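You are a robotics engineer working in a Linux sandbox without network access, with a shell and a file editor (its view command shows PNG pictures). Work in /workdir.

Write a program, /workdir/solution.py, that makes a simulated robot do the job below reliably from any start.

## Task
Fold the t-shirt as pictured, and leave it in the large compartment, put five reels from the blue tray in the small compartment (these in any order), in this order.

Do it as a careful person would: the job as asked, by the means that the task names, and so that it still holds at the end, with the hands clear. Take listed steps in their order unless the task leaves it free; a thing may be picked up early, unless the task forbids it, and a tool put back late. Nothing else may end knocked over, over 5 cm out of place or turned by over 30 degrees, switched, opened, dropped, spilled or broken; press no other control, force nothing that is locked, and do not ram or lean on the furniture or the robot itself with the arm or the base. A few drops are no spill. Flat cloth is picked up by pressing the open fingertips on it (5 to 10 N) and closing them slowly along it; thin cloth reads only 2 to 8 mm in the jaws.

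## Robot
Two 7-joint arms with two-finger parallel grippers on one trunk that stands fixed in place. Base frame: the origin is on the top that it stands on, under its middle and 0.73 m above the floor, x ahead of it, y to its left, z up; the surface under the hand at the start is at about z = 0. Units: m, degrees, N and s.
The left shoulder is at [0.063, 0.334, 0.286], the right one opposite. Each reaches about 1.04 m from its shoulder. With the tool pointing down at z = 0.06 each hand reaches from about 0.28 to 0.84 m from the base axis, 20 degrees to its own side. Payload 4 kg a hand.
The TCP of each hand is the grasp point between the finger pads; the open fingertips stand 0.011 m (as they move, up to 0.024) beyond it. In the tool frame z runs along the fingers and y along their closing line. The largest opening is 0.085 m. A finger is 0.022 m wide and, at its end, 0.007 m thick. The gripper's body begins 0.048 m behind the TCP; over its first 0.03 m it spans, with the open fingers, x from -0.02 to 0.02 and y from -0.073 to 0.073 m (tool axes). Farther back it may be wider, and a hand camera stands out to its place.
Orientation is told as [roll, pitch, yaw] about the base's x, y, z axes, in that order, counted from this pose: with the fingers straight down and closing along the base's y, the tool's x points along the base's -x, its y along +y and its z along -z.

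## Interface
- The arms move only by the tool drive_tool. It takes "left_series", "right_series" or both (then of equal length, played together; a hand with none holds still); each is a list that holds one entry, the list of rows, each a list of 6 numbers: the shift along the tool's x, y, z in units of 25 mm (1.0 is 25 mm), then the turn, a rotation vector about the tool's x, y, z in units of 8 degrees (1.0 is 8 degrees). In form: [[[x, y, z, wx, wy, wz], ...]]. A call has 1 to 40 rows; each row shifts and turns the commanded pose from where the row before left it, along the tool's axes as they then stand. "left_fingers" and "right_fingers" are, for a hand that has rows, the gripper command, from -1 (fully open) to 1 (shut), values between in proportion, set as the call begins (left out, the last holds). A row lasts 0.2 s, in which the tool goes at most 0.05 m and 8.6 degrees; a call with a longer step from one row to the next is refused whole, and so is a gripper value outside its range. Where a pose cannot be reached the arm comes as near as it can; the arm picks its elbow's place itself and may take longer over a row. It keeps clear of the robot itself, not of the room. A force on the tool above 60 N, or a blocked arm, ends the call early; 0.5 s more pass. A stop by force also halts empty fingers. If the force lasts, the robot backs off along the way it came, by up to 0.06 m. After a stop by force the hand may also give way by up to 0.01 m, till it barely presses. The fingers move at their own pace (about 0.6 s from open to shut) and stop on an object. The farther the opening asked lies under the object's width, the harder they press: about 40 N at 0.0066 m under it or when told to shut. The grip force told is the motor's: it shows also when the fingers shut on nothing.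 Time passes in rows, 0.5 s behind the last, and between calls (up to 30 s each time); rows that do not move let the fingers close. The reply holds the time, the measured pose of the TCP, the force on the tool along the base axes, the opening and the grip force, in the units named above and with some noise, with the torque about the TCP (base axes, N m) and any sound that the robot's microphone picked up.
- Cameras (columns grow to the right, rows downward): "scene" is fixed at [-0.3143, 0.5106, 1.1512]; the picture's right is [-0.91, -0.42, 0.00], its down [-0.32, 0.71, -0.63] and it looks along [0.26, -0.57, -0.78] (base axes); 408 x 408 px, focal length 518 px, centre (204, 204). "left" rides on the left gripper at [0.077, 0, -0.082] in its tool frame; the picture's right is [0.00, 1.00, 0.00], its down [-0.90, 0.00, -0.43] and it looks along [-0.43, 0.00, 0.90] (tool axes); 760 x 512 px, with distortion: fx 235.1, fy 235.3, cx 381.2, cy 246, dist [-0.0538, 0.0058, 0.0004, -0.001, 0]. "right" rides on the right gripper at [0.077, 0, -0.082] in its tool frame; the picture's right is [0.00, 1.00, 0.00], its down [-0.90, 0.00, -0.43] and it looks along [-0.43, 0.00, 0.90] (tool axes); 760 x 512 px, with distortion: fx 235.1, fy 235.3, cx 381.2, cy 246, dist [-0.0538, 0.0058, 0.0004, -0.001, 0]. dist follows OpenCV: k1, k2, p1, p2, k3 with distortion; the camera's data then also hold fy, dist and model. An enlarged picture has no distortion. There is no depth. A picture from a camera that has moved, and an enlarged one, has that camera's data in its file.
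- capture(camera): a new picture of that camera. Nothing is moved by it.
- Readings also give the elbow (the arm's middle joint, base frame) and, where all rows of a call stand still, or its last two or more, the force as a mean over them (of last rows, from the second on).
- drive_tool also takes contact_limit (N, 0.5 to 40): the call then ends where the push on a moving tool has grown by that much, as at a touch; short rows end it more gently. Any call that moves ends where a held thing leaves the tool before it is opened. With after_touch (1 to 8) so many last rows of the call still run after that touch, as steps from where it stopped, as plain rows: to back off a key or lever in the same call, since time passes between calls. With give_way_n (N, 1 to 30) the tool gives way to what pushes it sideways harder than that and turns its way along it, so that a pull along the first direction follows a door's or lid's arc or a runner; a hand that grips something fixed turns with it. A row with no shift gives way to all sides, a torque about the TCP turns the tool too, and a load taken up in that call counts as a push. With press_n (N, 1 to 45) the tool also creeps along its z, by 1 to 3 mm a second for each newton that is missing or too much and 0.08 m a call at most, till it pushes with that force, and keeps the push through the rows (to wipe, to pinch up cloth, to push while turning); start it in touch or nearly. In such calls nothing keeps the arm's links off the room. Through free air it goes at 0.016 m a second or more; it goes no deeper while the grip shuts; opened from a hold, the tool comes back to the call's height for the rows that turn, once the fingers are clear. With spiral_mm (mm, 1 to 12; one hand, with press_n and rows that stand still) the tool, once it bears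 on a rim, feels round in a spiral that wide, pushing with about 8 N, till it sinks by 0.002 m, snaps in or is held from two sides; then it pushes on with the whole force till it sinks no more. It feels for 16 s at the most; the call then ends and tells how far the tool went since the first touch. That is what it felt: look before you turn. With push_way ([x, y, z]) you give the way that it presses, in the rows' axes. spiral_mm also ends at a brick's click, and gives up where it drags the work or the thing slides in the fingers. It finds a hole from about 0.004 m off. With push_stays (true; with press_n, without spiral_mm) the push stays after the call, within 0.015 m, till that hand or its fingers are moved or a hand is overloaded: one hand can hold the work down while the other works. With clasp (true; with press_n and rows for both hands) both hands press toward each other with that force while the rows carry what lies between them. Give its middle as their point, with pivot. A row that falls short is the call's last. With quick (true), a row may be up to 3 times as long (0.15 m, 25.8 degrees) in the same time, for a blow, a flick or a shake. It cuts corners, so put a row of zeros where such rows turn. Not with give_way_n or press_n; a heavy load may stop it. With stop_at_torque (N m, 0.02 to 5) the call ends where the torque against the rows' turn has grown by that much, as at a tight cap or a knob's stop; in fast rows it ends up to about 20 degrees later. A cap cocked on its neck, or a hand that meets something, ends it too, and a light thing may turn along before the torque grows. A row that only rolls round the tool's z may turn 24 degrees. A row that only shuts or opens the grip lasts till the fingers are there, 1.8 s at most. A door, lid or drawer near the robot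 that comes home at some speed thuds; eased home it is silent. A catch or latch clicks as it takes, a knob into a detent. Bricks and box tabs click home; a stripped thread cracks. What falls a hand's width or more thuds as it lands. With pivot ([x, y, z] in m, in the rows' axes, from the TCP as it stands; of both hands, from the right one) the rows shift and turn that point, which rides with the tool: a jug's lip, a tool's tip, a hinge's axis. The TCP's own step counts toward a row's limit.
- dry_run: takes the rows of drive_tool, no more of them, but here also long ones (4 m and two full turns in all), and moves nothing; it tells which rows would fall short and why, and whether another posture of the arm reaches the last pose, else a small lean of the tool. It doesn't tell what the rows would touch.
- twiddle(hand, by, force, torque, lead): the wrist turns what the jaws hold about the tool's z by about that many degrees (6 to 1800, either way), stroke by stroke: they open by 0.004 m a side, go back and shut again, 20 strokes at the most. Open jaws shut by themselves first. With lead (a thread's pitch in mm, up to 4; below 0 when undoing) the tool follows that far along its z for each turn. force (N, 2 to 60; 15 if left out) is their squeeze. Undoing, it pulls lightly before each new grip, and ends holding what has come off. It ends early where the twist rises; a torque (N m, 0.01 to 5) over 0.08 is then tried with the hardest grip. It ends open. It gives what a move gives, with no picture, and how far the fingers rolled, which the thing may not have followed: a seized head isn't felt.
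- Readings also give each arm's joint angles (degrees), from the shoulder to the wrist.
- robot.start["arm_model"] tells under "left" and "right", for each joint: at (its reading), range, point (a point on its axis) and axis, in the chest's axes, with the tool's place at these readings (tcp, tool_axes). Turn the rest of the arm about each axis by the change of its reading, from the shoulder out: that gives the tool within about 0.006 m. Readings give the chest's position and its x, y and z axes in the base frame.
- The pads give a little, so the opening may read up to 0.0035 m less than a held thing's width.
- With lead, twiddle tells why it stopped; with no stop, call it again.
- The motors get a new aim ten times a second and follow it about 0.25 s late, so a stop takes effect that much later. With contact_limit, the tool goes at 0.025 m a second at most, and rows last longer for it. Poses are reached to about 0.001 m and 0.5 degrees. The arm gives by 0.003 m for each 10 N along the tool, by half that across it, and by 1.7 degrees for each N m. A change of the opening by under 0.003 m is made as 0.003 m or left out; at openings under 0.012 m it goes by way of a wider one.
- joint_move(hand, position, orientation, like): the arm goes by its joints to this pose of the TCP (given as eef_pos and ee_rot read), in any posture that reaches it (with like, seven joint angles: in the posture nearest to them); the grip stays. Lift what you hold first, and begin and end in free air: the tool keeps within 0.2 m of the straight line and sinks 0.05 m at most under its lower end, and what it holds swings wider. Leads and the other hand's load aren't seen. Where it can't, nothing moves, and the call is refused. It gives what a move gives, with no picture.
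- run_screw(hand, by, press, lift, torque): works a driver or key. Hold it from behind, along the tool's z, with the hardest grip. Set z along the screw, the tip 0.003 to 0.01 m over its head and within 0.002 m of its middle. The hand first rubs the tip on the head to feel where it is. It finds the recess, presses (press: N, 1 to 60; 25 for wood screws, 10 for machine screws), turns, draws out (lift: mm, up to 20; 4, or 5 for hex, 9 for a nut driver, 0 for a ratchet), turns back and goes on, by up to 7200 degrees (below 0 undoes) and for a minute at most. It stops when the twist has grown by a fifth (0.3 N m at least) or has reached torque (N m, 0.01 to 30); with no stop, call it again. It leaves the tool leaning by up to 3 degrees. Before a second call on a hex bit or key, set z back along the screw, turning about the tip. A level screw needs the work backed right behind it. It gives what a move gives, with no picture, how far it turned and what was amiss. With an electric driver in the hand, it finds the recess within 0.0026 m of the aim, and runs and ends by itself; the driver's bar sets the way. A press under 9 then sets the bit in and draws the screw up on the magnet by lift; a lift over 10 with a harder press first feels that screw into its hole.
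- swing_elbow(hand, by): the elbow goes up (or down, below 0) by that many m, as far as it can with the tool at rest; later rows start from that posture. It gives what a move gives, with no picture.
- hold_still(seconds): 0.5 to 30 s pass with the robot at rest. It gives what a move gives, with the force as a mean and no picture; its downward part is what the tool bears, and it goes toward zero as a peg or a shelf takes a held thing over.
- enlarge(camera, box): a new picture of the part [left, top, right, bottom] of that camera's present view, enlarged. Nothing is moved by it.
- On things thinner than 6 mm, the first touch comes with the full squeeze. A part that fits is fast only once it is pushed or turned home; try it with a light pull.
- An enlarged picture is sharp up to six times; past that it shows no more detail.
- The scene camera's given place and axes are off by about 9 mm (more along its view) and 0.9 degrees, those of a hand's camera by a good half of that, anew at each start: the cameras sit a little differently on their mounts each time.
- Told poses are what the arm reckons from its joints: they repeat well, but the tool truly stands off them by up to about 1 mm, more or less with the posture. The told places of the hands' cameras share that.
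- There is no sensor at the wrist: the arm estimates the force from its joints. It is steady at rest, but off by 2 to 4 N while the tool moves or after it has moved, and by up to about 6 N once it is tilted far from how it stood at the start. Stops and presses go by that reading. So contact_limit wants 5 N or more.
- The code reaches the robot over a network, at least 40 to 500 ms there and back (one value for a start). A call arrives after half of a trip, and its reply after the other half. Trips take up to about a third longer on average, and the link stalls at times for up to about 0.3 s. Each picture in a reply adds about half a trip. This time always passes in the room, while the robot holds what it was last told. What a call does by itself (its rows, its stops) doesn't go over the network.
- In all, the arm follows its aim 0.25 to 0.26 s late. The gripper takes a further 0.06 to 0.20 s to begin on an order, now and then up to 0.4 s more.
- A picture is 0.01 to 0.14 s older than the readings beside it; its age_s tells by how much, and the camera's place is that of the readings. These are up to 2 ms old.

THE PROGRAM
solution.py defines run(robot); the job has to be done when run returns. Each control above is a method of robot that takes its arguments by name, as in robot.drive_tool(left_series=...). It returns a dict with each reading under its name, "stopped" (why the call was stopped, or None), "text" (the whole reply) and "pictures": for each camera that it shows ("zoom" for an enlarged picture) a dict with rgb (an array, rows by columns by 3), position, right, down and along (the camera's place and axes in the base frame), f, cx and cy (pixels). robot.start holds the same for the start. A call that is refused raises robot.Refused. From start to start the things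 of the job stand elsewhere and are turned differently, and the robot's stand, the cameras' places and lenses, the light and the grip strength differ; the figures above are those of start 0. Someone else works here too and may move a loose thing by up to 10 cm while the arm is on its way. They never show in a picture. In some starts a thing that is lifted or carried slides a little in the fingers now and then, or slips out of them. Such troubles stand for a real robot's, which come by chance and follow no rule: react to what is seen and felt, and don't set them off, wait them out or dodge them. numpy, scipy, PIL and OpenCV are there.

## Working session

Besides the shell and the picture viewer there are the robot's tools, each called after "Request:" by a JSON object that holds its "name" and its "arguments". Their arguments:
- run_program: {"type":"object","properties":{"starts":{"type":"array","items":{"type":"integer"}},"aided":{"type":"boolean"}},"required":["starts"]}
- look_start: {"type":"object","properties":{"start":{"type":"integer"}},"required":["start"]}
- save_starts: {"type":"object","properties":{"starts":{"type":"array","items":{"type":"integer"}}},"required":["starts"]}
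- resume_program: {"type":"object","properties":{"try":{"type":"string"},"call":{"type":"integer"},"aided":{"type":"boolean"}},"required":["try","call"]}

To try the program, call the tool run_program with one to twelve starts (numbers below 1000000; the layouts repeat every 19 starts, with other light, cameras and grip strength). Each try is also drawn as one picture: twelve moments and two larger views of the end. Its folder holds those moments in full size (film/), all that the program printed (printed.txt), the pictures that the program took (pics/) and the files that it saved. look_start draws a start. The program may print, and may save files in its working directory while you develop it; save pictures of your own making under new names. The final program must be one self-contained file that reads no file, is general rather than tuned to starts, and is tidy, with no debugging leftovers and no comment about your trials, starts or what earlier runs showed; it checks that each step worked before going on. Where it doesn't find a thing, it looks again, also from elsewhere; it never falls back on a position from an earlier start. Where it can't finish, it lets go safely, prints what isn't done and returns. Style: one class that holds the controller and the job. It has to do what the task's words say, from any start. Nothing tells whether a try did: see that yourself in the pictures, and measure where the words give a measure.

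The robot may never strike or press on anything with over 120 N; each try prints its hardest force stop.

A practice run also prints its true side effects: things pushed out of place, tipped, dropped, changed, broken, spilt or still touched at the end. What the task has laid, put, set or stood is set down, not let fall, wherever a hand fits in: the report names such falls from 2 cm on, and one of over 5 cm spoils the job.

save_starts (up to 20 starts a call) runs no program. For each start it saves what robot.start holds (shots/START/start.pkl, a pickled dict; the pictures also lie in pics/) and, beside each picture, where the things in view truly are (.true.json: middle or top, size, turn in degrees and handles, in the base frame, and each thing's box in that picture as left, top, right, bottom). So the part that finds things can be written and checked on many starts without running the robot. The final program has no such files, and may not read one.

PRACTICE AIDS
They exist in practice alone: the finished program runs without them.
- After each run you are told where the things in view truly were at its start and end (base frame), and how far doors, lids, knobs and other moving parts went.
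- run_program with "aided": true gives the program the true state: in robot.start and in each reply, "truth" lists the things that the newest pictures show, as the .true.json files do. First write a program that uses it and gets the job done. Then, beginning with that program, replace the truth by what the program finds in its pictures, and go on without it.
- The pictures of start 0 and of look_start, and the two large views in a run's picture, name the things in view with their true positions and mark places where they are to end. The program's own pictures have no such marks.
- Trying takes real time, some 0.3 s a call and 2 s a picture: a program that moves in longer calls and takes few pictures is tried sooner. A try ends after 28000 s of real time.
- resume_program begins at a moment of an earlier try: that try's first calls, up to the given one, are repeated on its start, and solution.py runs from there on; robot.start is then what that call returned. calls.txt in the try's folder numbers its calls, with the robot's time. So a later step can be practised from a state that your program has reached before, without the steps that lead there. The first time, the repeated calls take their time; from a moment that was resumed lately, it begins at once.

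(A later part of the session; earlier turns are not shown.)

View /workdir/w/m.png

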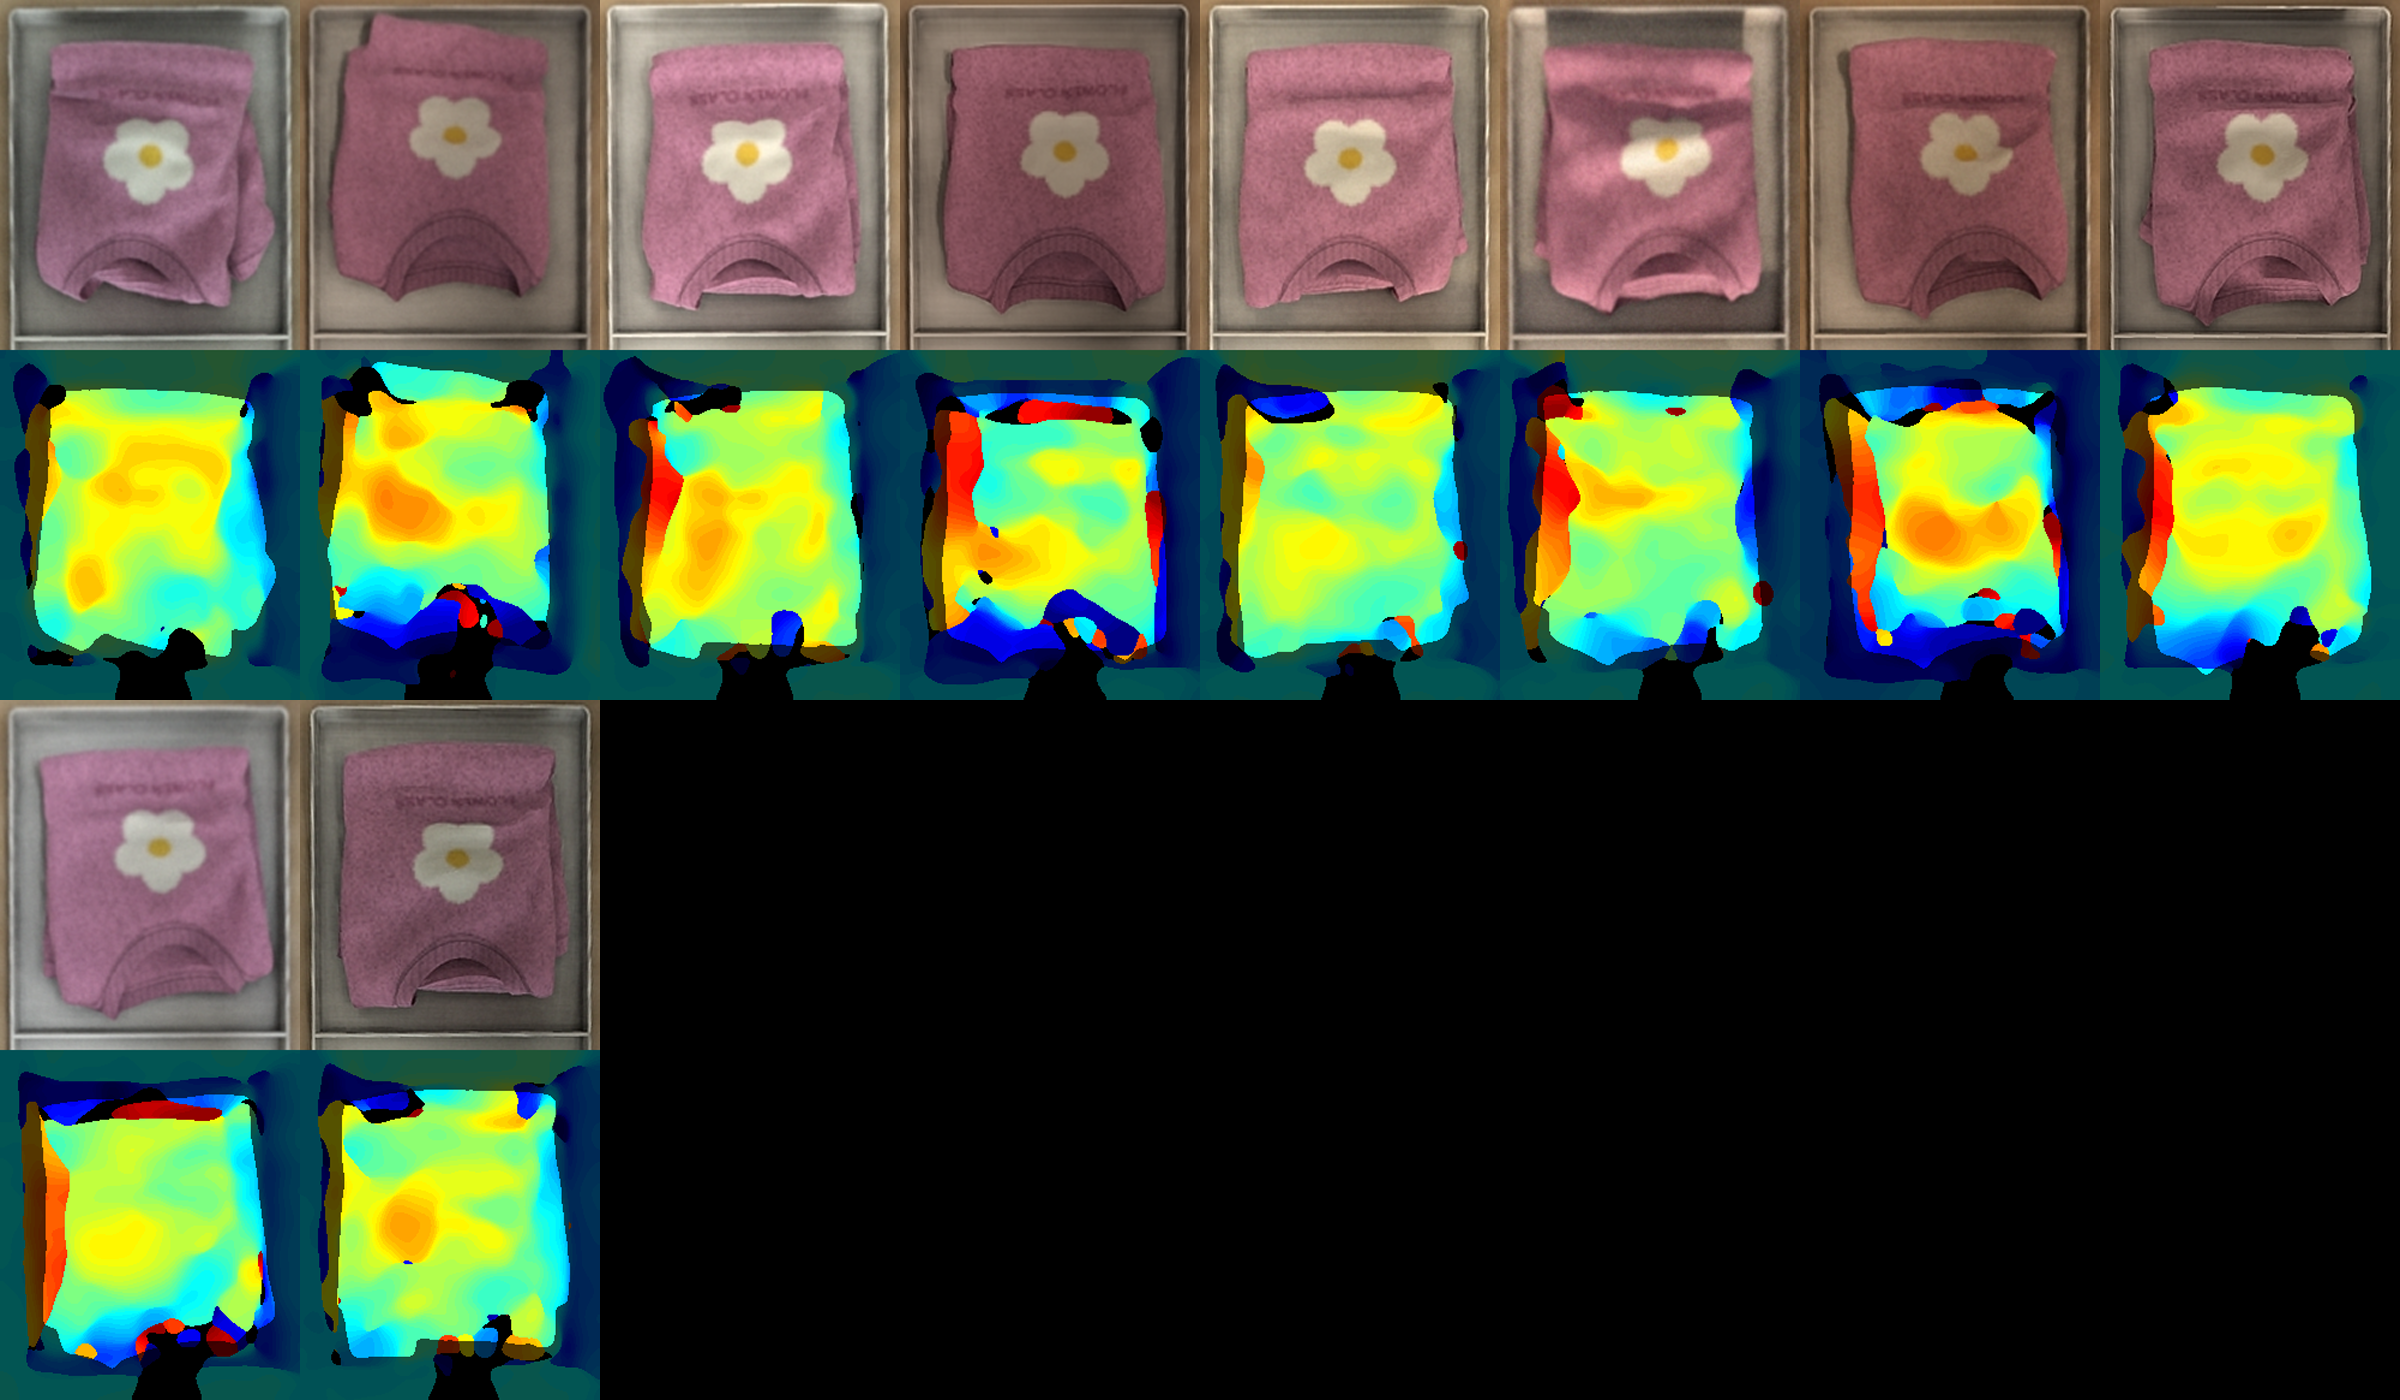

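```bash
cd /workdir; ls; wc -l src/*; cat src/00_head.py src/75_fold.py
```

```text
__pycache__
after.py
chain.py
data.py
dev.py
exp1.py
exp10.py
exp11.py
exp12.py
exp13.py
exp14.py
exp15.py
exp16.py
exp17.py
exp18.py
exp19.py
exp2.py
exp3.py
exp4.py
exp5.py
exp6.py
exp7.py
exp8.py
exp9.py
fake.py
first.py
folds.py
kin.py
lays.py
lib.py
mkdata.py
mont.py
old
packs.py
pics
runs
shots
show.sh
solution.py
src
start0
summ.py
t2.py
t_a.py
t_cal.py
t_ctl.py
t_fake1.py
t_fake2.py
t_fake3.py
t_find.py
t_gap.py
t_h.py
t_heap.py
t_heap2.py
t_hem.py
t_jm.py
t_pinch.py
t_pol.py
t_pol2.py
t_print.py
t_rect.py
t_rope.py
t_shirt.py
t_st.py
t_states.py
t_tips.py
t_tuck.py
w
  162 src/00_head.py
   66 src/10_view.py
   42 src/12_mount.py
  104 src/14_find.py
  173 src/16_shirt.py
  161 src/50_motion.py
   88 src/55_posture.py
   85 src/60_look.py
  101 src/65_rigid.py
  208 src/70_spread.py
  184 src/75_fold.py
  131 src/80_reels.py
   56 src/90_job.py
 1561 total
"""Spread and fold a t-shirt, lay it in the kit tray, then move five reels into the tray."""
from contextlib import suppress
from itertools import combinations, count
from types import SimpleNamespace

import cv2
import numpy as np
from scipy import ndimage
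from scipy.optimize import least_squares
from scipy.spatial import cKDTree
from scipy.spatial.transform import Rotation

HANDS = ("left", "right")
SIDE = {"left": 1.0, "right": -1.0}
DOWN = np.diag([-1.0, 1.0, -1.0])   # tool axes with the fingers straight down
UP = np.array([0.0, 0.0, 1.0])
UPPER_ARM, FOREARM = 0.421, 0.314
WRIST = 0.31                        # from the wrist joint to the TCP
OPEN = 0.085                        # largest opening of the jaws
WALL = 0.65                         # x of the wall behind the bench
TIPS = 0.0243                       # from the TCP to the closed fingertips
MIDDLE = -0.15                      # y of the strip of bench on which both hands work
PANEL_HALF, PANEL_LEAN = 0.21, 30.0  # half the leaflet's width, and how far it leans back
TRAY = (0.1775, 0.1175, 0.022)      # the kit tray: half its length, half its width, its height
FLOOR = 0.004                       # height of the trays' floors
LARGE, SMALL = 0.039, -0.137        # middles of the compartments along the kit tray
REEL, REEL_TOP = 0.033, 0.026       # a reel's width, and the height of its top in a tray
CARRY = 0.038                       # how high a reel is lifted on its way
HAND_OVER = np.array([0.448, -0.54, 0.0])   # where the leaflet goes from one hand to the other
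PARKED = np.array([0.448, -0.97, 0.0])      # and where it waits
PATIENCE = 1700                     # no new attempt on the shirt begins after so many seconds


class Failed(Exception):
    """A step did not work out."""


# ---------------------------------------------------------------- geometry

def unit(v):
    v = np.asarray(v, float)
    return v / max(np.linalg.norm(v), 1e-12)


def at(xy, z):
    return np.array([xy[0], xy[1], z], float)


def heading(degrees):
    return np.array([np.cos(np.radians(degrees)), np.sin(np.radians(degrees))])


def bearing(v):
    return float(np.degrees(np.arctan2(v[1], v[0])))


def left_of(v):
    return np.array([-v[1], v[0]], float)


def turn(axis, degrees):
    """Rotation matrix about a unit axis."""
    x, y, z = axis
    k = np.array([[0, -z, y], [z, 0, -x], [-y, x, 0]])
    a = np.radians(degrees)
    return np.eye(3) + np.sin(a) * k + (1 - np.cos(a)) * k @ k


def placed(pose, points):
    """Points (flat or with height) of a thing's own frame in the base frame, for its pose (x, y, turn)."""
    points = np.asarray(points, float)
    size = points.shape[-1]
    return points @ turn(UP, pose[2])[:size, :size].T + at(pose, 0)[:size]


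def own(pose, points):
    """Flat points of the base frame in a thing's own frame."""
    return (np.asarray(points, float) - pose[:2]) @ turn(UP, pose[2])[:2, :2]


def rpy(roll=0.0, pitch=0.0, yaw=0.0):
    return Rotation.from_euler("xyz", [roll, pitch, yaw], degrees=True).as_matrix() @ DOWN


def tool(along, closing):
    """Tool axes from the way the fingers point and their closing line."""
    z = unit(along)
    y = np.asarray(closing, float)
    y = unit(y - z * (y @ z))
    return np.column_stack([np.cross(y, z), y, z])


def rotvec(matrix):
    return Rotation.from_matrix(matrix).as_rotvec()


def tip_length(gap):
    """How far the fingertips stand beyond the TCP at this opening."""
    return float(np.interp(gap, [0.0, 0.02, 0.043, 0.06, 0.075, OPEN],
                           [0.0243, 0.0238, 0.0217, 0.0187, 0.0148, 0.011]))


def wall_room(tcp, rot):
    """Room (m) left between the wall and the gripper with its camera."""
    parts = [([0.077, 0, -0.082], 0.04), ([0, 0.05, -0.06], 0.028), ([0, -0.05, -0.06], 0.028),
             ([0, 0, -WRIST], 0.055)]
    return min(WALL - (tcp + rot @ centre)[0] - radius for centre, radius in parts)


def flip_if(rot, wrong):
    """The same grip with the camera on the other side, if it is on the wrong one."""
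    return rot @ turn(UP, 180) if wrong else rot


def with_tips_at(xy, z, rot):
    """The pose that has the closed fingertips at this place."""
    return at(xy, z) - TIPS * rot[:, 2], rot


def raised(pose, by):
    return pose[0] + by * UP, pose[1]


def together(steps):
    """The paths of the hands from a list of steps, each of which has a pose for every hand."""
    return {hand: [step[hand] for step in steps] for hand in steps[0]}


def project(cam, points):
    """Pixels of points given in the base frame."""
    d = np.asarray(points, float) - cam["position"]
    depth = np.maximum(d @ cam["along"], 1e-4)
    x, y = d @ cam["right"] / depth, d @ cam["down"] / depth
    if cam.get("dist") is not None:
        k1, k2, p1, p2, k3 = cam["dist"]
        r2 = np.minimum(x * x + y * y, 9.0)
        g = 1 + r2 * (k1 + r2 * (k2 + r2 * k3))
        x, y = (x * g + 2 * p1 * x * y + p2 * (r2 + 2 * x * x),
                y * g + p1 * (r2 + 2 * y * y) + 2 * p2 * x * y)
    return np.stack([cam["cx"] + cam["f"] * x, cam["cy"] + cam.get("fy", cam["f"]) * y], -1)


def rays(cam, pixels):
    """Lines of sight of pixels, in the base frame."""
    pixels = np.asarray(pixels, float)
    x0 = (pixels[..., 0] - cam["cx"]) / cam["f"]
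    y0 = (pixels[..., 1] - cam["cy"]) / cam.get("fy", cam["f"])
    x, y = x0, y0
    if cam.get("dist") is not None:
        k1, k2, p1, p2, k3 = cam["dist"]
        for _ in range(10):
            r2 = x * x + y * y
            g = 1 + r2 * (k1 + r2 * (k2 + r2 * k3))
            x, y = ((x0 - 2 * p1 * x * y - p2 * (r2 + 2 * x * x)) / g,
                    (y0 - p1 * (r2 + 2 * y * y) - 2 * p2 * x * y) / g)
    return x[..., None] * cam["right"] + y[..., None] * cam["down"] + cam["along"]


def on_plane(cam, pixels, z=0.0):
    d = rays(cam, pixels)
    return cam["position"] + d * ((z - cam["position"][2]) / d[..., 2])[..., None]

    # ------------------------------------------------------------ folding

    def swing(self, ends, rise):
        """Swing the fingertips over to these places, as a flap swings about its fold."""
        paths = {}
        for hand, end in ends.items():
            start, rot = at(self.tips(hand), 0.004), self.pose(hand)[1]
            height = rise * np.linalg.norm(end - start) / 2
            points = [start + (end - start) * (1 - np.cos(a)) / 2 + height * np.sin(a) * UP
                      for a in np.linspace(0, np.pi, 9)[1:]]
            paths[hand] = [point - TIPS * rot[:, 2] for point in points]
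        self.move(paths, 0.12)
        self.check_hold(ends)

    def fold_side(self, pose, side, other_edge):
        """Fold one side in with its sleeve. other_edge tells how far out the other side ends.

        A first swing at the armhole draws a tucked cuff out from under. The sleeve is then
        taken by its tip, and the side is laid out flat again and folded in one piece.
        """
        near, far = HANDS[::-1] if side > 0 else HANDS
        ahead, inward = heading(pose[2]), -side * heading(pose[2] + 90)
        extra = float(np.clip(PACKET[1] / 2 - other_edge, -0.01, 0.01)) if side > 0 else 0.0

        def spot(x, out, z=0.0):
            return at(placed(pose, (x, side * out)), z)
        self.rest()
        self.pinch({near: self.fingers_at(near, spot(0.018, 0.152), 0.0, ahead, (-0.28 if side < 0 else -0.15, 0), True),
                    far: self.fingers_at(far, spot(0.325, 0.114), 0.0, ahead, level=True)}, 0.028)
        self.swing({near: spot(0.018, 0.055, 0.016), far: spot(0.325, 0.004, 0.018 + 0.008 * (side > 0))}, 0.8)
        self.release([far], 0.004 * inward, (0.02, 0.024))
        self.move({far: [self.fingers_at(far, spot(0.29, 0.05), 0.19, ahead)]}, gaps={far: 0.06})
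        shirt = shirt_in(self.picture(far), 0.006)
        if shirt is None:
            raise Failed("the sleeve is out of sight")
        x, out = own(pose, tip_near(shirt, spot(0.315, 0.115)[:2], -inward, 0.05)) * (1, side)
        edge = np.mean(extent(shirt, pose, [(along, 0.0) for along in (0.215, 0.225, 0.235)], (0, -side)))
        crease = (HEM_HALF + PACKET[1] / 2 if side < 0 else PACKET[1]) - edge
        reach = out + 0.113
        self.pinch({far: self.fingers_at(far, spot(x - 0.006, out - 0.008), 0.0, ahead, level=True)}, 0.028)
        self.swing({near: spot(0.018, 0.14, 0.012), far: spot(x - 0.006, reach - 0.003, 0.012)}, 0.7)
        self.swing({near: spot(0.018, 0.044 + 2 * extra, 0.014),
                    far: spot(x - 0.006, 2 * crease - reach, 0.018 + 0.005 * (side > 0))}, 0.85)
        self.release(HANDS, 0.018 * inward, (0.02, 0.024))

    def fold_sides(self, pose):
        """Fold both sides and sleeves in. Returns the measures of the strip."""
        self.fold_side(pose, -1, HEM_HALF)
        shirt = self.see_shirt()
        pose, share = settle(shirt, [(0.0, -0.07)] + LEFT_HALF[:2], pose)
        folded = extent(shirt, pose, [(x, 0.0) for x in np.linspace(0.03, 0.39, 7)], (0, -1))
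        if share < 0.8 or np.abs(folded - PACKET[1] / 2).max() > 0.02:
            raise Failed("the first side did not fold straight")
        self.fold_side(pose, 1, np.mean(folded[:4]))
        strip = oblong(self.see_shirt(0.008), pose, LENGTH - 0.01)
        if np.abs(strip.widths - PACKET[1]).max() > 0.02 or abs(strip.far.max() - LENGTH) > 0.02:
            raise Failed("the sides did not fold straight")
        return strip

    @staticmethod
    def abreast(pose, x, z, leans, tilt=0.0):
        """Both hands side by side over the folded shirt, closing along it, their cameras outside.

        leans tell how far each wrist leans to the left, tilt how far the fingers point ahead.
        """
        ahead, left = at(heading(pose[2]), 0), at(heading(pose[2] + 90), 0)
        poses = {}
        for (hand, s), lean in zip(SIDE.items(), leans):
            rot = turn(left, -tilt) @ tool(turn(ahead, -lean) @ -UP, ahead)
            poses[hand] = with_tips_at(placed(pose, (x, s * 0.067)), z, flip_if(rot, s * rot[:, 0] @ left < 0))
        return poses

    def fold_hem(self, strip):
        """Fold the hem up to the collar. Returns the measures of the packet."""
        pose, leans = strip.pose, (23, 24)
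        grips = self.abreast(pose, 0.007, 0.0, leans)
        self.rest()
        self.set_upright("right", *raised(grips["right"], 0.11), 35)
        self.pinch(grips, 0.034)
        self.carry([self.abreast(pose, x, z, leans) for x, z in
                    ((0.015, 0.04), (0.055, 0.15), (0.115, 0.19), (0.17, 0.19))])
        shirt = shirt_in(self.picture("right"), 0.006)
        if shirt is None:
            raise Failed("the collar is out of sight")
        neck = 0.3 + extent(shirt, pose, [(0.3, -y) for y in np.linspace(0.04, 0.064, 7)], (1, 0)).max()
        if not LENGTH - 0.09 < neck < LENGTH + 0.01:
            raise Failed("the strip has moved away")
        end = np.r_[placed(pose, (neck - 0.034, 0.0)), pose[2]]
        self.carry([self.abreast(end, x, z, (18, 16), tilt) for x, z, tilt in
                    ((-0.11, 0.163, 5), (-0.05, 0.11, 12), (0.0, 0.022, 18))], 0.18)
        self.release(HANDS, 0.028 * heading(pose[2]), (0.022, 0.045))
        return self.measure_packet(np.r_[placed(end, (0.03 - PACKET[0], 0.0)), pose[2]])

    def measure_packet(self, guess, z=0.014):
        shirt = self.see_shirt(z)
        packet = oblong(shirt, np.r_[shirt.middle - heading(guess[2]) * PACKET[0] / 2, guess[2]], PACKET[0])
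        packet.shirt = shirt
        return packet

    @staticmethod
    def flaws(packet, slack=0.0):
        """What keeps a folded shirt from being the leaflet's neat rectangle."""
        points = own(packet.pose, packet.shirt.border)
        size = np.array([np.median(packet.far), np.median(packet.widths)])
        outside = np.abs(points - (size[0] / 2, 0.0)) - size / 2
        found = []
        if np.abs(size - PACKET).max() > 0.017 + slack or np.abs(np.ptp(points, axis=0) - PACKET).max() > 0.017 + slack:
            found.append("it is not true to size")
        if outside[:, 1].max() > 0.01 + slack or outside[:, 0].max() > 0.02 + slack:
            found.append("something sticks out")
        return found

    def turn_into_tray(self, packet):
        """Lift the packet by its fold, and lay it the other way up in the large compartment."""
        right_edge = own((0, 0, 0), packet.shirt.border)[:, 1].min()
        self.rest()
        self.slide_tray(np.array([0.305, right_edge - 0.012 - TRAY[1], 0.0]))
        pose, leans = self.measure_packet(packet.pose).pose, (11, -11)
        self.rest()
        self.travel(self.abreast(pose, 0.015, 0.05, leans, 15), dict.fromkeys(HANDS, 0.045), 0.12)
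        self.move(together([self.abreast(pose, 0.017, 0.007, leans, 15)]), 0.05)
        self.drive(together([self.abreast(pose, 0.024, 0.005, leans, 15)]), 0.02, gaps=dict.fromkeys(HANDS, 0))
        self.check_hold(HANDS)
        self.carry([self.abreast(pose, x, z, leans, tilt) for x, z, tilt in
                    ((0.04, 0.08, 10), (0.08, 0.17, 0), (0.1, 0.245, 0))])
        tray = self.place["kit tray"]
        large = np.r_[placed(tray, (LARGE, 0.0)), tray[2]]
        self.carry([self.abreast(large, -0.12, 0.245, leans)], 0.15, rest=3)
        self.carry([self.abreast(large, x, z, leans, tilt) for x, z, tilt in
                    ((-0.12, 0.195, 0), (-0.062, 0.163, 0), (0.015, 0.094, -4), (0.068, 0.02, -7))], 0.15)
        self.release(HANDS, 0.026 * heading(tray[2]), (0.025, 0.04))

    def pack_shirt(self):
        """Spread, fold and stow the shirt, beginning anew while the result is not neat.

        Returns what is still amiss with it.
        """
        for attempt in count():
            pose = self.spread(attempt == 0)
            last = self.state["time"] > PATIENCE - 380
            try:
                packet = self.fold_hem(self.fold_sides(pose))
                if self.flaws(packet, 0.02 if last else 0.004):
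                    raise Failed("the packet is not neat: " + ", ".join(self.flaws(packet)))
                self.turn_into_tray(packet)
                self.rest()
                self.slide_tray(np.array([0.37, MIDDLE - 0.005, 0.0]))
                flaws = self.inspect()
                if not flaws or last:
                    return flaws
                raise Failed("the shirt in the tray is not neat: " + ", ".join(flaws))
            except Failed as trouble:
                self.recover(trouble)
                self.clear_middle()

    def inspect(self):
        """Look at the shirt in the large compartment. Returns what is amiss."""
        tray = self.place["kit tray"]
        packet = self.measure_packet(tray, 0.018)
        flaws = self.flaws(packet)
        if print_share(packet.shirt, packet.pose, 0.05, 0.2) < 0.6:
            flaws.append("its print is not on top")
        if np.any(np.abs(own(tray, packet.shirt.border) - (LARGE, 0.0)) > (0.137, 0.116)):
            flaws.append("it lies over the compartment's wall")
        return flaws

    def clear_middle(self):
        """Make room to spread the shirt again: take it out of the kit tray, and put that back."""
        if self.place["kit tray"][1] < -0.5:
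            return
        shirt = self.see_shirt()
        if np.any(np.all(np.abs(own(self.place["kit tray"], shirt.border)) < np.add(TRAY[:2], 0.02), axis=1)):
            for _ in range(4):
                try:
                    hand = self.first_hold(shirt, outermost(shirt, 150))
                    self.draw_out(hand)
                    self.lay_down([hand])
                    break
                except Failed as trouble:
                    self.recover(trouble)
                    shirt = self.see_shirt()
        self.rest()
        self.slide_tray(self.home["kit tray"])
```

```bash
cd /workdir; cat src/70_spread.py src/16_shirt.py src/90_job.py
```

```text
    # ------------------------------------------------------------ taking hold of cloth

    def touch_down(self, goals):
        """Lower the fingertips to these poses, or only till they bear on thick cloth."""
        for _ in goals:
            if not self.drive({hand: [goal] for hand, goal in goals.items()}, 0.05, contact_limit=20):
                return
            for hand in goals:
                push = self.state[hand + "_wrist_force"][2]
                if push > 15:
                    goals[hand] = raised(self.pose(hand), 0.0002 * (push - 10))
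        self.drive({hand: [goal] for hand, goal in goals.items()}, 0.02)

    def pinch(self, grips, gap=0.032, height=0.1):
        """Press the open fingertips on the cloth and close them; the grips have the tips on the bench."""
        self.travel({hand: raised(grip, 0.03) for hand, grip in grips.items()}, dict.fromkeys(grips, gap), height)
        for clearance in (-0.0005, -0.0015, -0.0025):
            self.touch_down({hand: raised(grip, clearance + np.abs(grip[1][2, :2]) @ (0.008, 0.4 * gap))
                             for hand, grip in grips.items()})
            self.jaws(dict.fromkeys(grips, 0))
            grips = {hand: grip for hand, grip in grips.items() if not self.holds(hand)}
            if not grips:
                return
            self.move({hand: [raised(grip, 0.03)] for hand, grip in grips.items()}, 0.1)
            self.jaws(dict.fromkeys(grips, gap))
        self.check_hold(grips)

    def check_hold(self, hands):
        for hand in hands:
            if not self.holds(hand):
                raise Failed(f"the {hand} hand has no hold of the cloth")

    def carry(self, steps, speed=0.2, spin=40.0, **options):
        """Take cloth through these steps."""
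        self.move(together(steps), speed, spin, **options)
        self.check_hold(steps[0])

    def release(self, hands, stroke=(0.0, 0.0), gaps=(0.04, 0.04)):
        """Let cloth go, stroking its edge down along the way; the jaws open to the first gap, then to the second."""
        self.jaws(dict.fromkeys(hands, gaps[0]))
        self.move({hand: [self.pose(hand)[0] + at(stroke, 0.004), self.pose(hand)[0] + at(1.1 * np.array(stroke), 0.07)]
                   for hand in hands}, 0.12, gaps=dict.fromkeys(hands, gaps[1]))

    def facing(self, x, z, half, lean=0.0):
        """Both hands over the middle of the bench, so far to either side, with their cameras inward."""
        return {hand: self.fingers_at(hand, (x, MIDDLE + s * half), z, (0, -s), (lean, 0.0)) for hand, s in SIDE.items()}

    def straight_up(self, z):
        return {hand: self.fingers_at(hand, self.tips(hand)[:2], z, self.pose(hand)[1][:2, 0]) for hand in HANDS}

    def span(self):
        return np.linalg.norm(self.tips("left") - self.tips("right"))

    # ------------------------------------------------------------ spreading the shirt

    def draw_out(self, hand):
        """Let the shirt hang from one hand, and lay it out along the wall as a rope whose end trails."""
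        s = SIDE[hand]
        start = -0.22 if hand == "left" else 0.04

        def step(x, along, z):
            return {hand: self.fingers_at(hand, (x, start + s * along), z, (0, -s))}
        x, y, z = self.tips(hand)
        lifted = self.way_round(hand, self.pose(hand), step(x, max(s * (y - start), 0.0), max(z, 0.3))[hand])
        self.carry([{hand: lifted}, step(0.47, 0.0, 0.54)], 0.28, 50, rest=2)
        self.carry([step(0.49, 0.2, 0.42), step(0.5, 0.39, 0.23), step(0.5, 0.56, 0.07)], 0.28, 50)

    def lay_down(self, hands):
        """Lower held cloth to the bench and let it go."""
        high = {hand: [raised(self.pose(hand), 0.025 - self.tips(hand)[2])] for hand in hands if self.tips(hand)[2] > 0.04}
        if high:
            self.drive(high)
        self.release(hands)

    def first_hold(self, shirt, target=None, hand="left"):
        """Take the shirt as near to the target as there is room, or else at its largest flap. Returns the hand."""
        depth = ndimage.distance_transform_edt(shirt.mask) * shirt.view.res
        inner = depth > 0.013
        points = shirt.view.xy[inner]
        worth = flaps(depth, shirt.view.res)[inner] if target is None else -np.linalg.norm(points - target, axis=1)
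        worth -= np.abs((np.abs(own(self.place["kit tray"], points)) - TRAY[:2]).max(1)) < 0.035
        for post, room in [(reel, 0.07) for reel in self.reels] + [((0, 0), 0.13), (self.base("right"), 0.13)]:
            worth -= np.linalg.norm(points - post, axis=1) < room
        worth -= points[:, 0] > 0.565
        x, y = points[np.argmax(worth)]
        hand = "right" if y < -0.34 else "left" if y > 0.08 else hand
        if hand == "right":
            self.rest()
        self.pinch({hand: self.fingers_at(hand, (min(x, 0.565), y), 0.0, (0, -SIDE[hand]), level=True)}, 0.04, 0.18)
        return hand

    def tip_grip(self, hand, shirt, tip):
        x, y = bite(shirt, tip)
        return self.fingers_at(hand, (min(x, 0.568), y), 0.0, (0, -SIDE[hand]), level=True)

    def shake_out(self, hand):
        """Hang the shirt from one lowest point after another, till the hands hold two far corners."""
        for turns in range(5):
            other = HANDS[1 - HANDS.index(hand)]
            self.draw_out(hand)
            rope = shirt_in(self.overview(other))
            if rope is None:
                raise Failed("the shirt is out of sight")
            distances = np.linalg.norm(rope.border - self.tips(hand)[:2], axis=1)
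            length = distances.max() + 0.6 * self.tips(hand)[2]
            if length < 0.445 - 0.02 * max(turns - 1, 0):
                self.lay_down([hand])
                self.rest(hand)
            self.pinch({other: self.tip_grip(other, rope, rope.border[np.argmax(distances)])}, 0.036)
            if self.holds(hand):
                return self.lay_between(length - 0.02)
            hand = other
        raise Failed("the shirt does not unfold")

    def lay_between(self, span):
        """Lift the shirt between hands so far apart, and lay what hangs from them toward the robot."""
        half = min(span, 0.46) / 2
        way = [self.facing(x, z, half) for x, z in ((0.38, 0.41), (0.235, 0.385), (0.48, 0.08), (0.56, 0.016))]
        self.carry([self.straight_up(0.2)] + way, 0.23)
        self.release(HANDS)

    def lay_by_sleeves(self, shirt, tips):
        """Take the tips of both sleeves, and lay the shirt with its hem free."""
        self.rest()
        self.pinch({hand: self.tip_grip(hand, shirt, tip) for hand, tip in zip(HANDS, tips)}, 0.036)
        self.lay_between(self.span() + 0.01)

    def lay_by_hem(self, shirt, pose):
        """Hang the shirt from its hem's corners, and lay it with the collar toward the wall."""
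        grips = {}
        for hand, s in SIDE.items():
            along, inward = heading(pose[2]), heading(pose[2] - s * 90)
            corner = tip_near(shirt, placed(pose, (0.0, s * HEM_HALF)), -along - inward, 0.035)
            grips[hand] = self.fingers_at(hand, corner + 0.01 * along + 0.015 * inward, 0.0, inward, level=True)
        self.rest()
        self.pinch(grips)
        half = min(self.span(), 0.292) / 2
        self.carry([self.straight_up(0.13)] + [self.facing(x, z, half, lean) for x, z, lean in (
            (0.41, 0.465, 0.0), (0.595, 0.44, 0.45), (0.595, 0.4, 0.45), (0.525, 0.33, 0.3), (0.37, 0.18, 0.0))], 0.22)
        self.carry([self.facing(x, z, half) for x, z in ((0.26, 0.08), (0.188, 0.018))])
        self.release(HANDS)

    @staticmethod
    def where_to_hold(shirt, face_up):
        """Where to take the shirt for a shake-out, and with which hand.

        It keeps its face as long as the left hand takes its left side.
        """
        if shirt.area < 0.05:
            return None, "left"
        if shirt.border[:, 0].min() < 0.21:
            return outermost(shirt, 150), "right" if face_up else "left"
        tip = free_tip(shirt)
        return tip, max(HANDS, key=lambda hand: np.linalg.norm(outermost(shirt, 60 * SIDE[hand]) - tip))

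    def spread(self, fresh):
        """Work the shirt till it lies flat and face down; one that is not fresh is shaken out first. Returns its pose.

        A shake-out leaves a sleeve free, a lay by the sleeves frees the hem, a lay by the hem spreads it.
        """
        untried = {"sleeves", "hem", "fold"} if fresh else set()
        while self.state["time"] < PATIENCE:
            shirt = self.see_shirt()
            pose, share = settle(shirt, WHOLE, np.array([0.165, MIDDLE, 0.0]))
            face_up = share > 0.4 and print_share(shirt, pose, 0.2, 0.35) > 0.4
            hem = free_hem(shirt)
            sleeves = free_sleeves(shirt) if hem is None or abs(hem[2]) > 14 else None
            if "fold" in untried and share > 0.65 and not face_up and lies_flat(shirt, pose):
                return pose
            try:
                if "sleeves" in untried and sleeves is not None and min(tip[0] for tip in sleeves) > 0.22:
                    untried.remove("sleeves")
                    self.lay_by_sleeves(shirt, sleeves)
                elif "hem" in untried and hem is not None and all(
                        0.22 < x < 0.595 and -0.42 < y < 0.12 for x, y in placed(hem, [(0, -0.155), (0, 0.155)])):
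                    untried.remove("hem")
                    self.lay_by_hem(shirt, hem)
                else:
                    untried = {"sleeves", "hem", "fold"}
                    self.shake_out(self.first_hold(shirt, *self.where_to_hold(shirt, face_up)))
            except Failed as trouble:
                self.recover(trouble)
        raise Failed("the shirt would not lie flat")

    def put_down_cloth(self):
        """After a miss or a slip: lay down what the hands still hold."""
        holding = [hand for hand in HANDS if self.holds(hand)]
        empty = [hand for hand in HANDS if hand not in holding]
        if empty:
            self.jaws({hand: max(self.gap(hand), 0.04) for hand in empty})
        for hand in empty:
            self.lift_off(hand)
        if len(holding) == 1 and self.tips(holding[0])[2] > 0.13:
            self.rest(*empty)
            self.draw_out(holding[0])
        if holding:
            self.lay_down(holding)

    def recover(self, trouble):
        """Go on after a step with the cloth that did not work out."""
        print(f"Trying again: {trouble}")
        for _ in range(3):
            try:
                return self.put_down_cloth()
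            except Failed:
                continue
        self.let_go()


# ---------------------------------------------------------------- seeing the shirt
# The shirt's own frame begins in the middle of its hem; x runs to the collar, y to the left.

HEM_HALF, LENGTH = 0.16, 0.435
SLEEVE_TIP = (0.32, 0.247)
LEFT_HALF = [(0.0, HEM_HALF), (0.257, HEM_HALF), (0.25, 0.213), SLEEVE_TIP, (0.39, 0.137), (0.422, 0.064),
             (LENGTH, 0.052), (0.42, 0.02)]
RIGHT_HALF = [(x, -y) for x, y in LEFT_HALF[::-1]]
WHOLE = LEFT_HALF + RIGHT_HALF + LEFT_HALF[:1]
PRINT_AREA = 0.003                  # of the pale print on its front
PACKET = (0.22, 0.18)               # its length and width when folded


def shirt_in(cam, z=0.003):
    """The shirt in a picture: its region, its border with the outward normals, and its print."""
    view = top_view(cam, (0.0, WALL, -0.75, 0.42), z)
    red, blue = np.moveaxis(view.tint, -1, 0)
    pink = view.seen & (red > 0.06) & (red < 0.75) & (blue + 0.4 * red > 0.36) & (blue > 0.6 * red + 0.05)
    pink = largest(opened(pink, 3))
    if pink.sum() < 2000:
        return None
    light, weight = (cv2.blur(pink * image, (81, 81)) for image in (view.light, np.float32(1)))
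    pale = (red < -0.04) & (red > -0.28) & (blue > 0.1) & (view.light * weight > 1.15 * light + 0.1)
    mask = ndimage.binary_fill_holes(largest(closed(pink | pale & closed(pink, 30), 2)))
    cells = max(cv2.findContours(mask.astype(np.uint8), cv2.RETR_EXTERNAL, cv2.CHAIN_APPROX_NONE)[0], key=len)[:, 0]
    border = view.xy[cells[:, 1], cells[:, 0]]
    step = np.roll(border, -6, axis=0) - np.roll(border, 6, axis=0)
    normals = np.c_[step[:, 1], -step[:, 0]] / np.maximum(np.linalg.norm(step, axis=1, keepdims=True), 1e-9)
    clear = sample(view, view.seen, border + 0.004 * normals) > 0.5
    return SimpleNamespace(view=view, mask=mask, border=border[clear][::2], normals=normals[clear][::2],
                           middle=view.xy[mask].mean(0), area=mask.sum() * view.res ** 2, pale=opened(pale, 2))


def chain(corners):
    """Points every 5 mm along a clockwise chain of corners, with their outward normals."""
    points, normals = [], []
    for a, b in zip(np.array(corners[:-1]), np.array(corners[1:])):
        count = max(int(np.linalg.norm(b - a) / 0.005), 1)
        points += [a + (b - a) * (k + 0.5) / count for k in range(count)]
        normals += [left_of(unit(b - a))] * count
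    return np.array(points), np.array(normals)


def settle(shirt, corners, pose):
    """Draw a part of the shirt's pattern onto its border. Returns the pose and the share that fits."""
    points, normals = chain(corners)
    tree = cKDTree(np.c_[shirt.border, 0.015 * shirt.normals])
    for reach in (0.025, 0.018, 0.014, 0.011, 0.01):
        here, outward = placed(pose, points), placed((0, 0, pose[2]), normals)
        distance, index = tree.query(np.c_[here, 0.015 * outward])
        near = distance < reach
        if near.sum() < 10:
            return pose, 0.0
        lever = here - pose[:2]
        rows = np.c_[outward, np.radians(lever[:, 0] * outward[:, 1] - lever[:, 1] * outward[:, 0])][near]
        gaps = np.sum((shirt.border[index] - here) * outward, 1)[near]
        pose = pose + np.linalg.solve(rows.T @ rows + np.diag([0.1, 0.1, 1e-7]), rows.T @ gaps)
    return pose, near.mean()


def corners_of(shirt):
    """The sharp corners of the shirt's border, and the share of cloth around each."""
    around = disc(0.035 / shirt.view.res)
    shares = sample(shirt.view, cv2.filter2D(shirt.mask.astype(np.float32), -1, around / around.sum()), shirt.border)
    found = []
    for k in np.argsort(shares)[:max(np.sum(shares < 0.4), 1)]:
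        if all(np.linalg.norm(shirt.border[k] - shirt.border[j]) > 0.05 for j in found):
            found.append(k)
    return shirt.border[found], shares[found]


def edge_between(shirt, a, b):
    """The way from the line between two corners into the cloth, and how far that way the border lies along it."""
    inward = left_of(unit(b - a))
    inward *= np.sign(inward @ (shirt.middle - a))
    steps = np.arange(-0.03, 0.1, 0.001)
    points = a + np.linspace(0.1, 0.9, 40)[:, None, None] * (b - a) + steps[:, None] * inward
    return inward, steps[np.argmax(sample(shirt.view, shirt.mask, points) > 0.5, axis=1)]


def free_hem(shirt):
    """The shirt's pose, if a straight edge as long as its hem faces the robot."""
    edges = []
    for a, b in combinations(corners_of(shirt)[0], 2):
        inward, depths = edge_between(shirt, a, b)
        odd = abs(np.linalg.norm(b - a) - 2 * HEM_HALF + 0.01)
        if odd < 0.026 and -0.023 < depths.min() and depths.max() < 0.014 and abs(bearing(inward)) < 72:
            edges.append((odd + np.ptp(depths) + 0.0002 * abs(bearing(inward)), np.r_[(a + b) / 2, bearing(inward)]))
    return min(edges, key=lambda edge: edge[0])[1] if edges and shirt.area > 0.05 else None


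def outermost(shirt, degrees):
    return shirt.border[np.argmax(shirt.border @ heading(degrees))]


def free_tip(shirt):
    """A sharp corner on the shirt's near side."""
    corners, shares = corners_of(shirt)
    return corners[np.argmin(shares + 0.7 * corners[:, 0] + (corners[:, 0] > 0.5))]


def free_sleeves(shirt):
    """The tips of both sleeves, left and right, if the shirt lies as it falls from a sleeve and a hem corner."""
    tip = free_tip(shirt)
    hem, sleeve = sorted([outermost(shirt, 60), outermost(shirt, -60)], key=lambda corner: np.linalg.norm(corner - tip))
    if (np.linalg.norm(sleeve - tip) > 0.405 and 0.24 < np.linalg.norm(hem - tip) < 0.365
            and edge_between(shirt, tip, hem)[1].max() > 0.027):
        return sorted([tip, sleeve], key=lambda corner: -corner[1])
    return None


def tip_near(shirt, guess, way, radius):
    """The point of the border within this radius that lies farthest this way."""
    near = shirt.border[np.linalg.norm(shirt.border - guess, axis=1) < radius]
    if not len(near):
        raise Failed("a corner of the shirt is not where it should be")
    return near[np.argmax(near @ way)]


def bite(shirt, tip, depth=0.017):
    """The point this deep in the cloth from one of its tips."""
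    cloth = shirt.view.xy[shirt.mask]
    return tip + depth * unit(cloth[np.linalg.norm(cloth - tip, axis=1) < 0.04].mean(0) - tip)


def flaps(depth, res):
    """How much cloth stands out from the bulk of a heap around each place, given the depth inside its border."""
    radius = min(0.06, 0.8 * depth.max())
    out = np.maximum(ndimage.distance_transform_edt(depth < radius) * res - radius, 0) * (depth > 0)
    return ndimage.gaussian_filter(out, 0.02 / res)


def print_share(shirt, pose, start, end):
    """How much of the print shows on the shirt's middle line, from start to end."""
    x, y = own(pose, shirt.view.xy[shirt.pale]).T
    return np.sum((x > start) & (x < end) & (np.abs(y) < 0.06)) * shirt.view.res ** 2 / PRINT_AREA


def extent(shirt, pose, starts, way):
    """How far the cloth goes this way from points on it; all in the frame of that pose."""
    steps = np.arange(0, 0.5, 0.001)
    points = placed(pose, np.array(starts, float)[:, None] + steps[:, None] * np.array(way))
    return steps[np.argmin(sample(shirt.view, shirt.mask, points) > 0.5, axis=1)]


def lies_flat(shirt, pose):
    """Whether the shirt lies spread out at this pose, with room to fold it. Its cuffs may be tucked under."""
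    pattern = np.array(WHOLE, np.float32)
    beyond = max(-cv2.pointPolygonTest(pattern, point, True) for point in own(pose, shirt.border).tolist())
    sleeves = min(extent(shirt, pose, [(0.31, 0.0)], (0, s))[0] for s in (1, -1))
    return (beyond < 0.02 and sleeves > 0.17
            and 0.14 < pose[0] < 0.185 and abs(pose[1] - MIDDLE) < 0.03 and abs(pose[2]) < 7)


def oblong(shirt, pose, length):
    """Measure a folded shirt that lies about at this pose and is about this long.

    Returns its pose (the middle of its near end), its widths from near to far, and where
    it begins and ends along lines from its right side to its left.
    """
    along, across = np.linspace(0.02, length - 0.03, 9), np.linspace(-0.068, 0.068, 9)
    for _ in range(3):
        left, right = (extent(shirt, pose, np.c_[along, 0 * along], (0, s)) for s in (1, -1))
        slope, shift = least_squares(lambda k: k[0] * along + k[1] - (left - right) / 2, [0.0, 0.0],
                                     loss="soft_l1", f_scale=0.002).x
        pose = np.r_[placed(pose, (0, shift)), pose[2] + np.degrees(np.arctan(slope))]
        near, far = (length / 2 + s * extent(shirt, pose, np.c_[0 * across + length / 2, across], (s, 0))
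                     for s in (-1, 1))
        start = np.median(near)
        pose = np.r_[placed(pose, (start, 0)), pose[2]]
    return SimpleNamespace(pose=pose, widths=left + right, near=near - start, far=far - start)

    # ------------------------------------------------------------ the job

    def let_go(self):
        """Set down what the hands hold where they are, and lift them off."""
        for hand in HANDS:
            if self.holds(hand):
                position = self.pose(hand)[0]
                if position[2] > 0.12:
                    self.drive({hand: [at(position, 0.12)]}, 0.1)
                self.drive({hand: [at(position, TIPS + 0.004)]}, contact_limit=8)
        self.jaws({hand: min(self.gap(hand) + 0.02, OPEN) for hand in HANDS})
        for hand in HANDS:
            self.lift_off(hand)

    def attempt(self, what, step):
        """Run a step. If it fails, let go, tell what is not done, and return False."""
        try:
            step()
            return True
        except Failed as trouble:
            print(f"Not done: {what} ({trouble}).")
            try:
                self.let_go()
            except Failed:
                print("The hands could not be lifted off.")
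            return False

    def stow_shirt(self):
        flaws = self.pack_shirt()
        if flaws:
            print("Not done: the shirt is in the tray, but " + ", and ".join(flaws) + ".")

    def stow_reels(self):
        count = self.pack_reels()
        if count < 5:
            raise Failed(f"only {count} of them are there")

    def return_tray(self):
        self.rest()
        self.slide_tray(self.home["kit tray"])

    def work(self):
        if not (self.attempt("finding the things", self.survey)
                and self.attempt("moving the leaflet aside", self.park_leaflet)
                and self.attempt("folding the shirt into the large compartment", self.stow_shirt)
                and self.attempt("putting five reels into the small compartment", self.stow_reels)):
            print("The job is not finished.")
        if "kit tray" in self.home:
            self.attempt("putting the kit tray back", self.return_tray)
        if "leaflet" in self.home:
            self.attempt("putting the leaflet back", self.return_leaflet)
        self.attempt("taking the hands away", self.rest)


def run(robot):
    Packer(robot).work()
```

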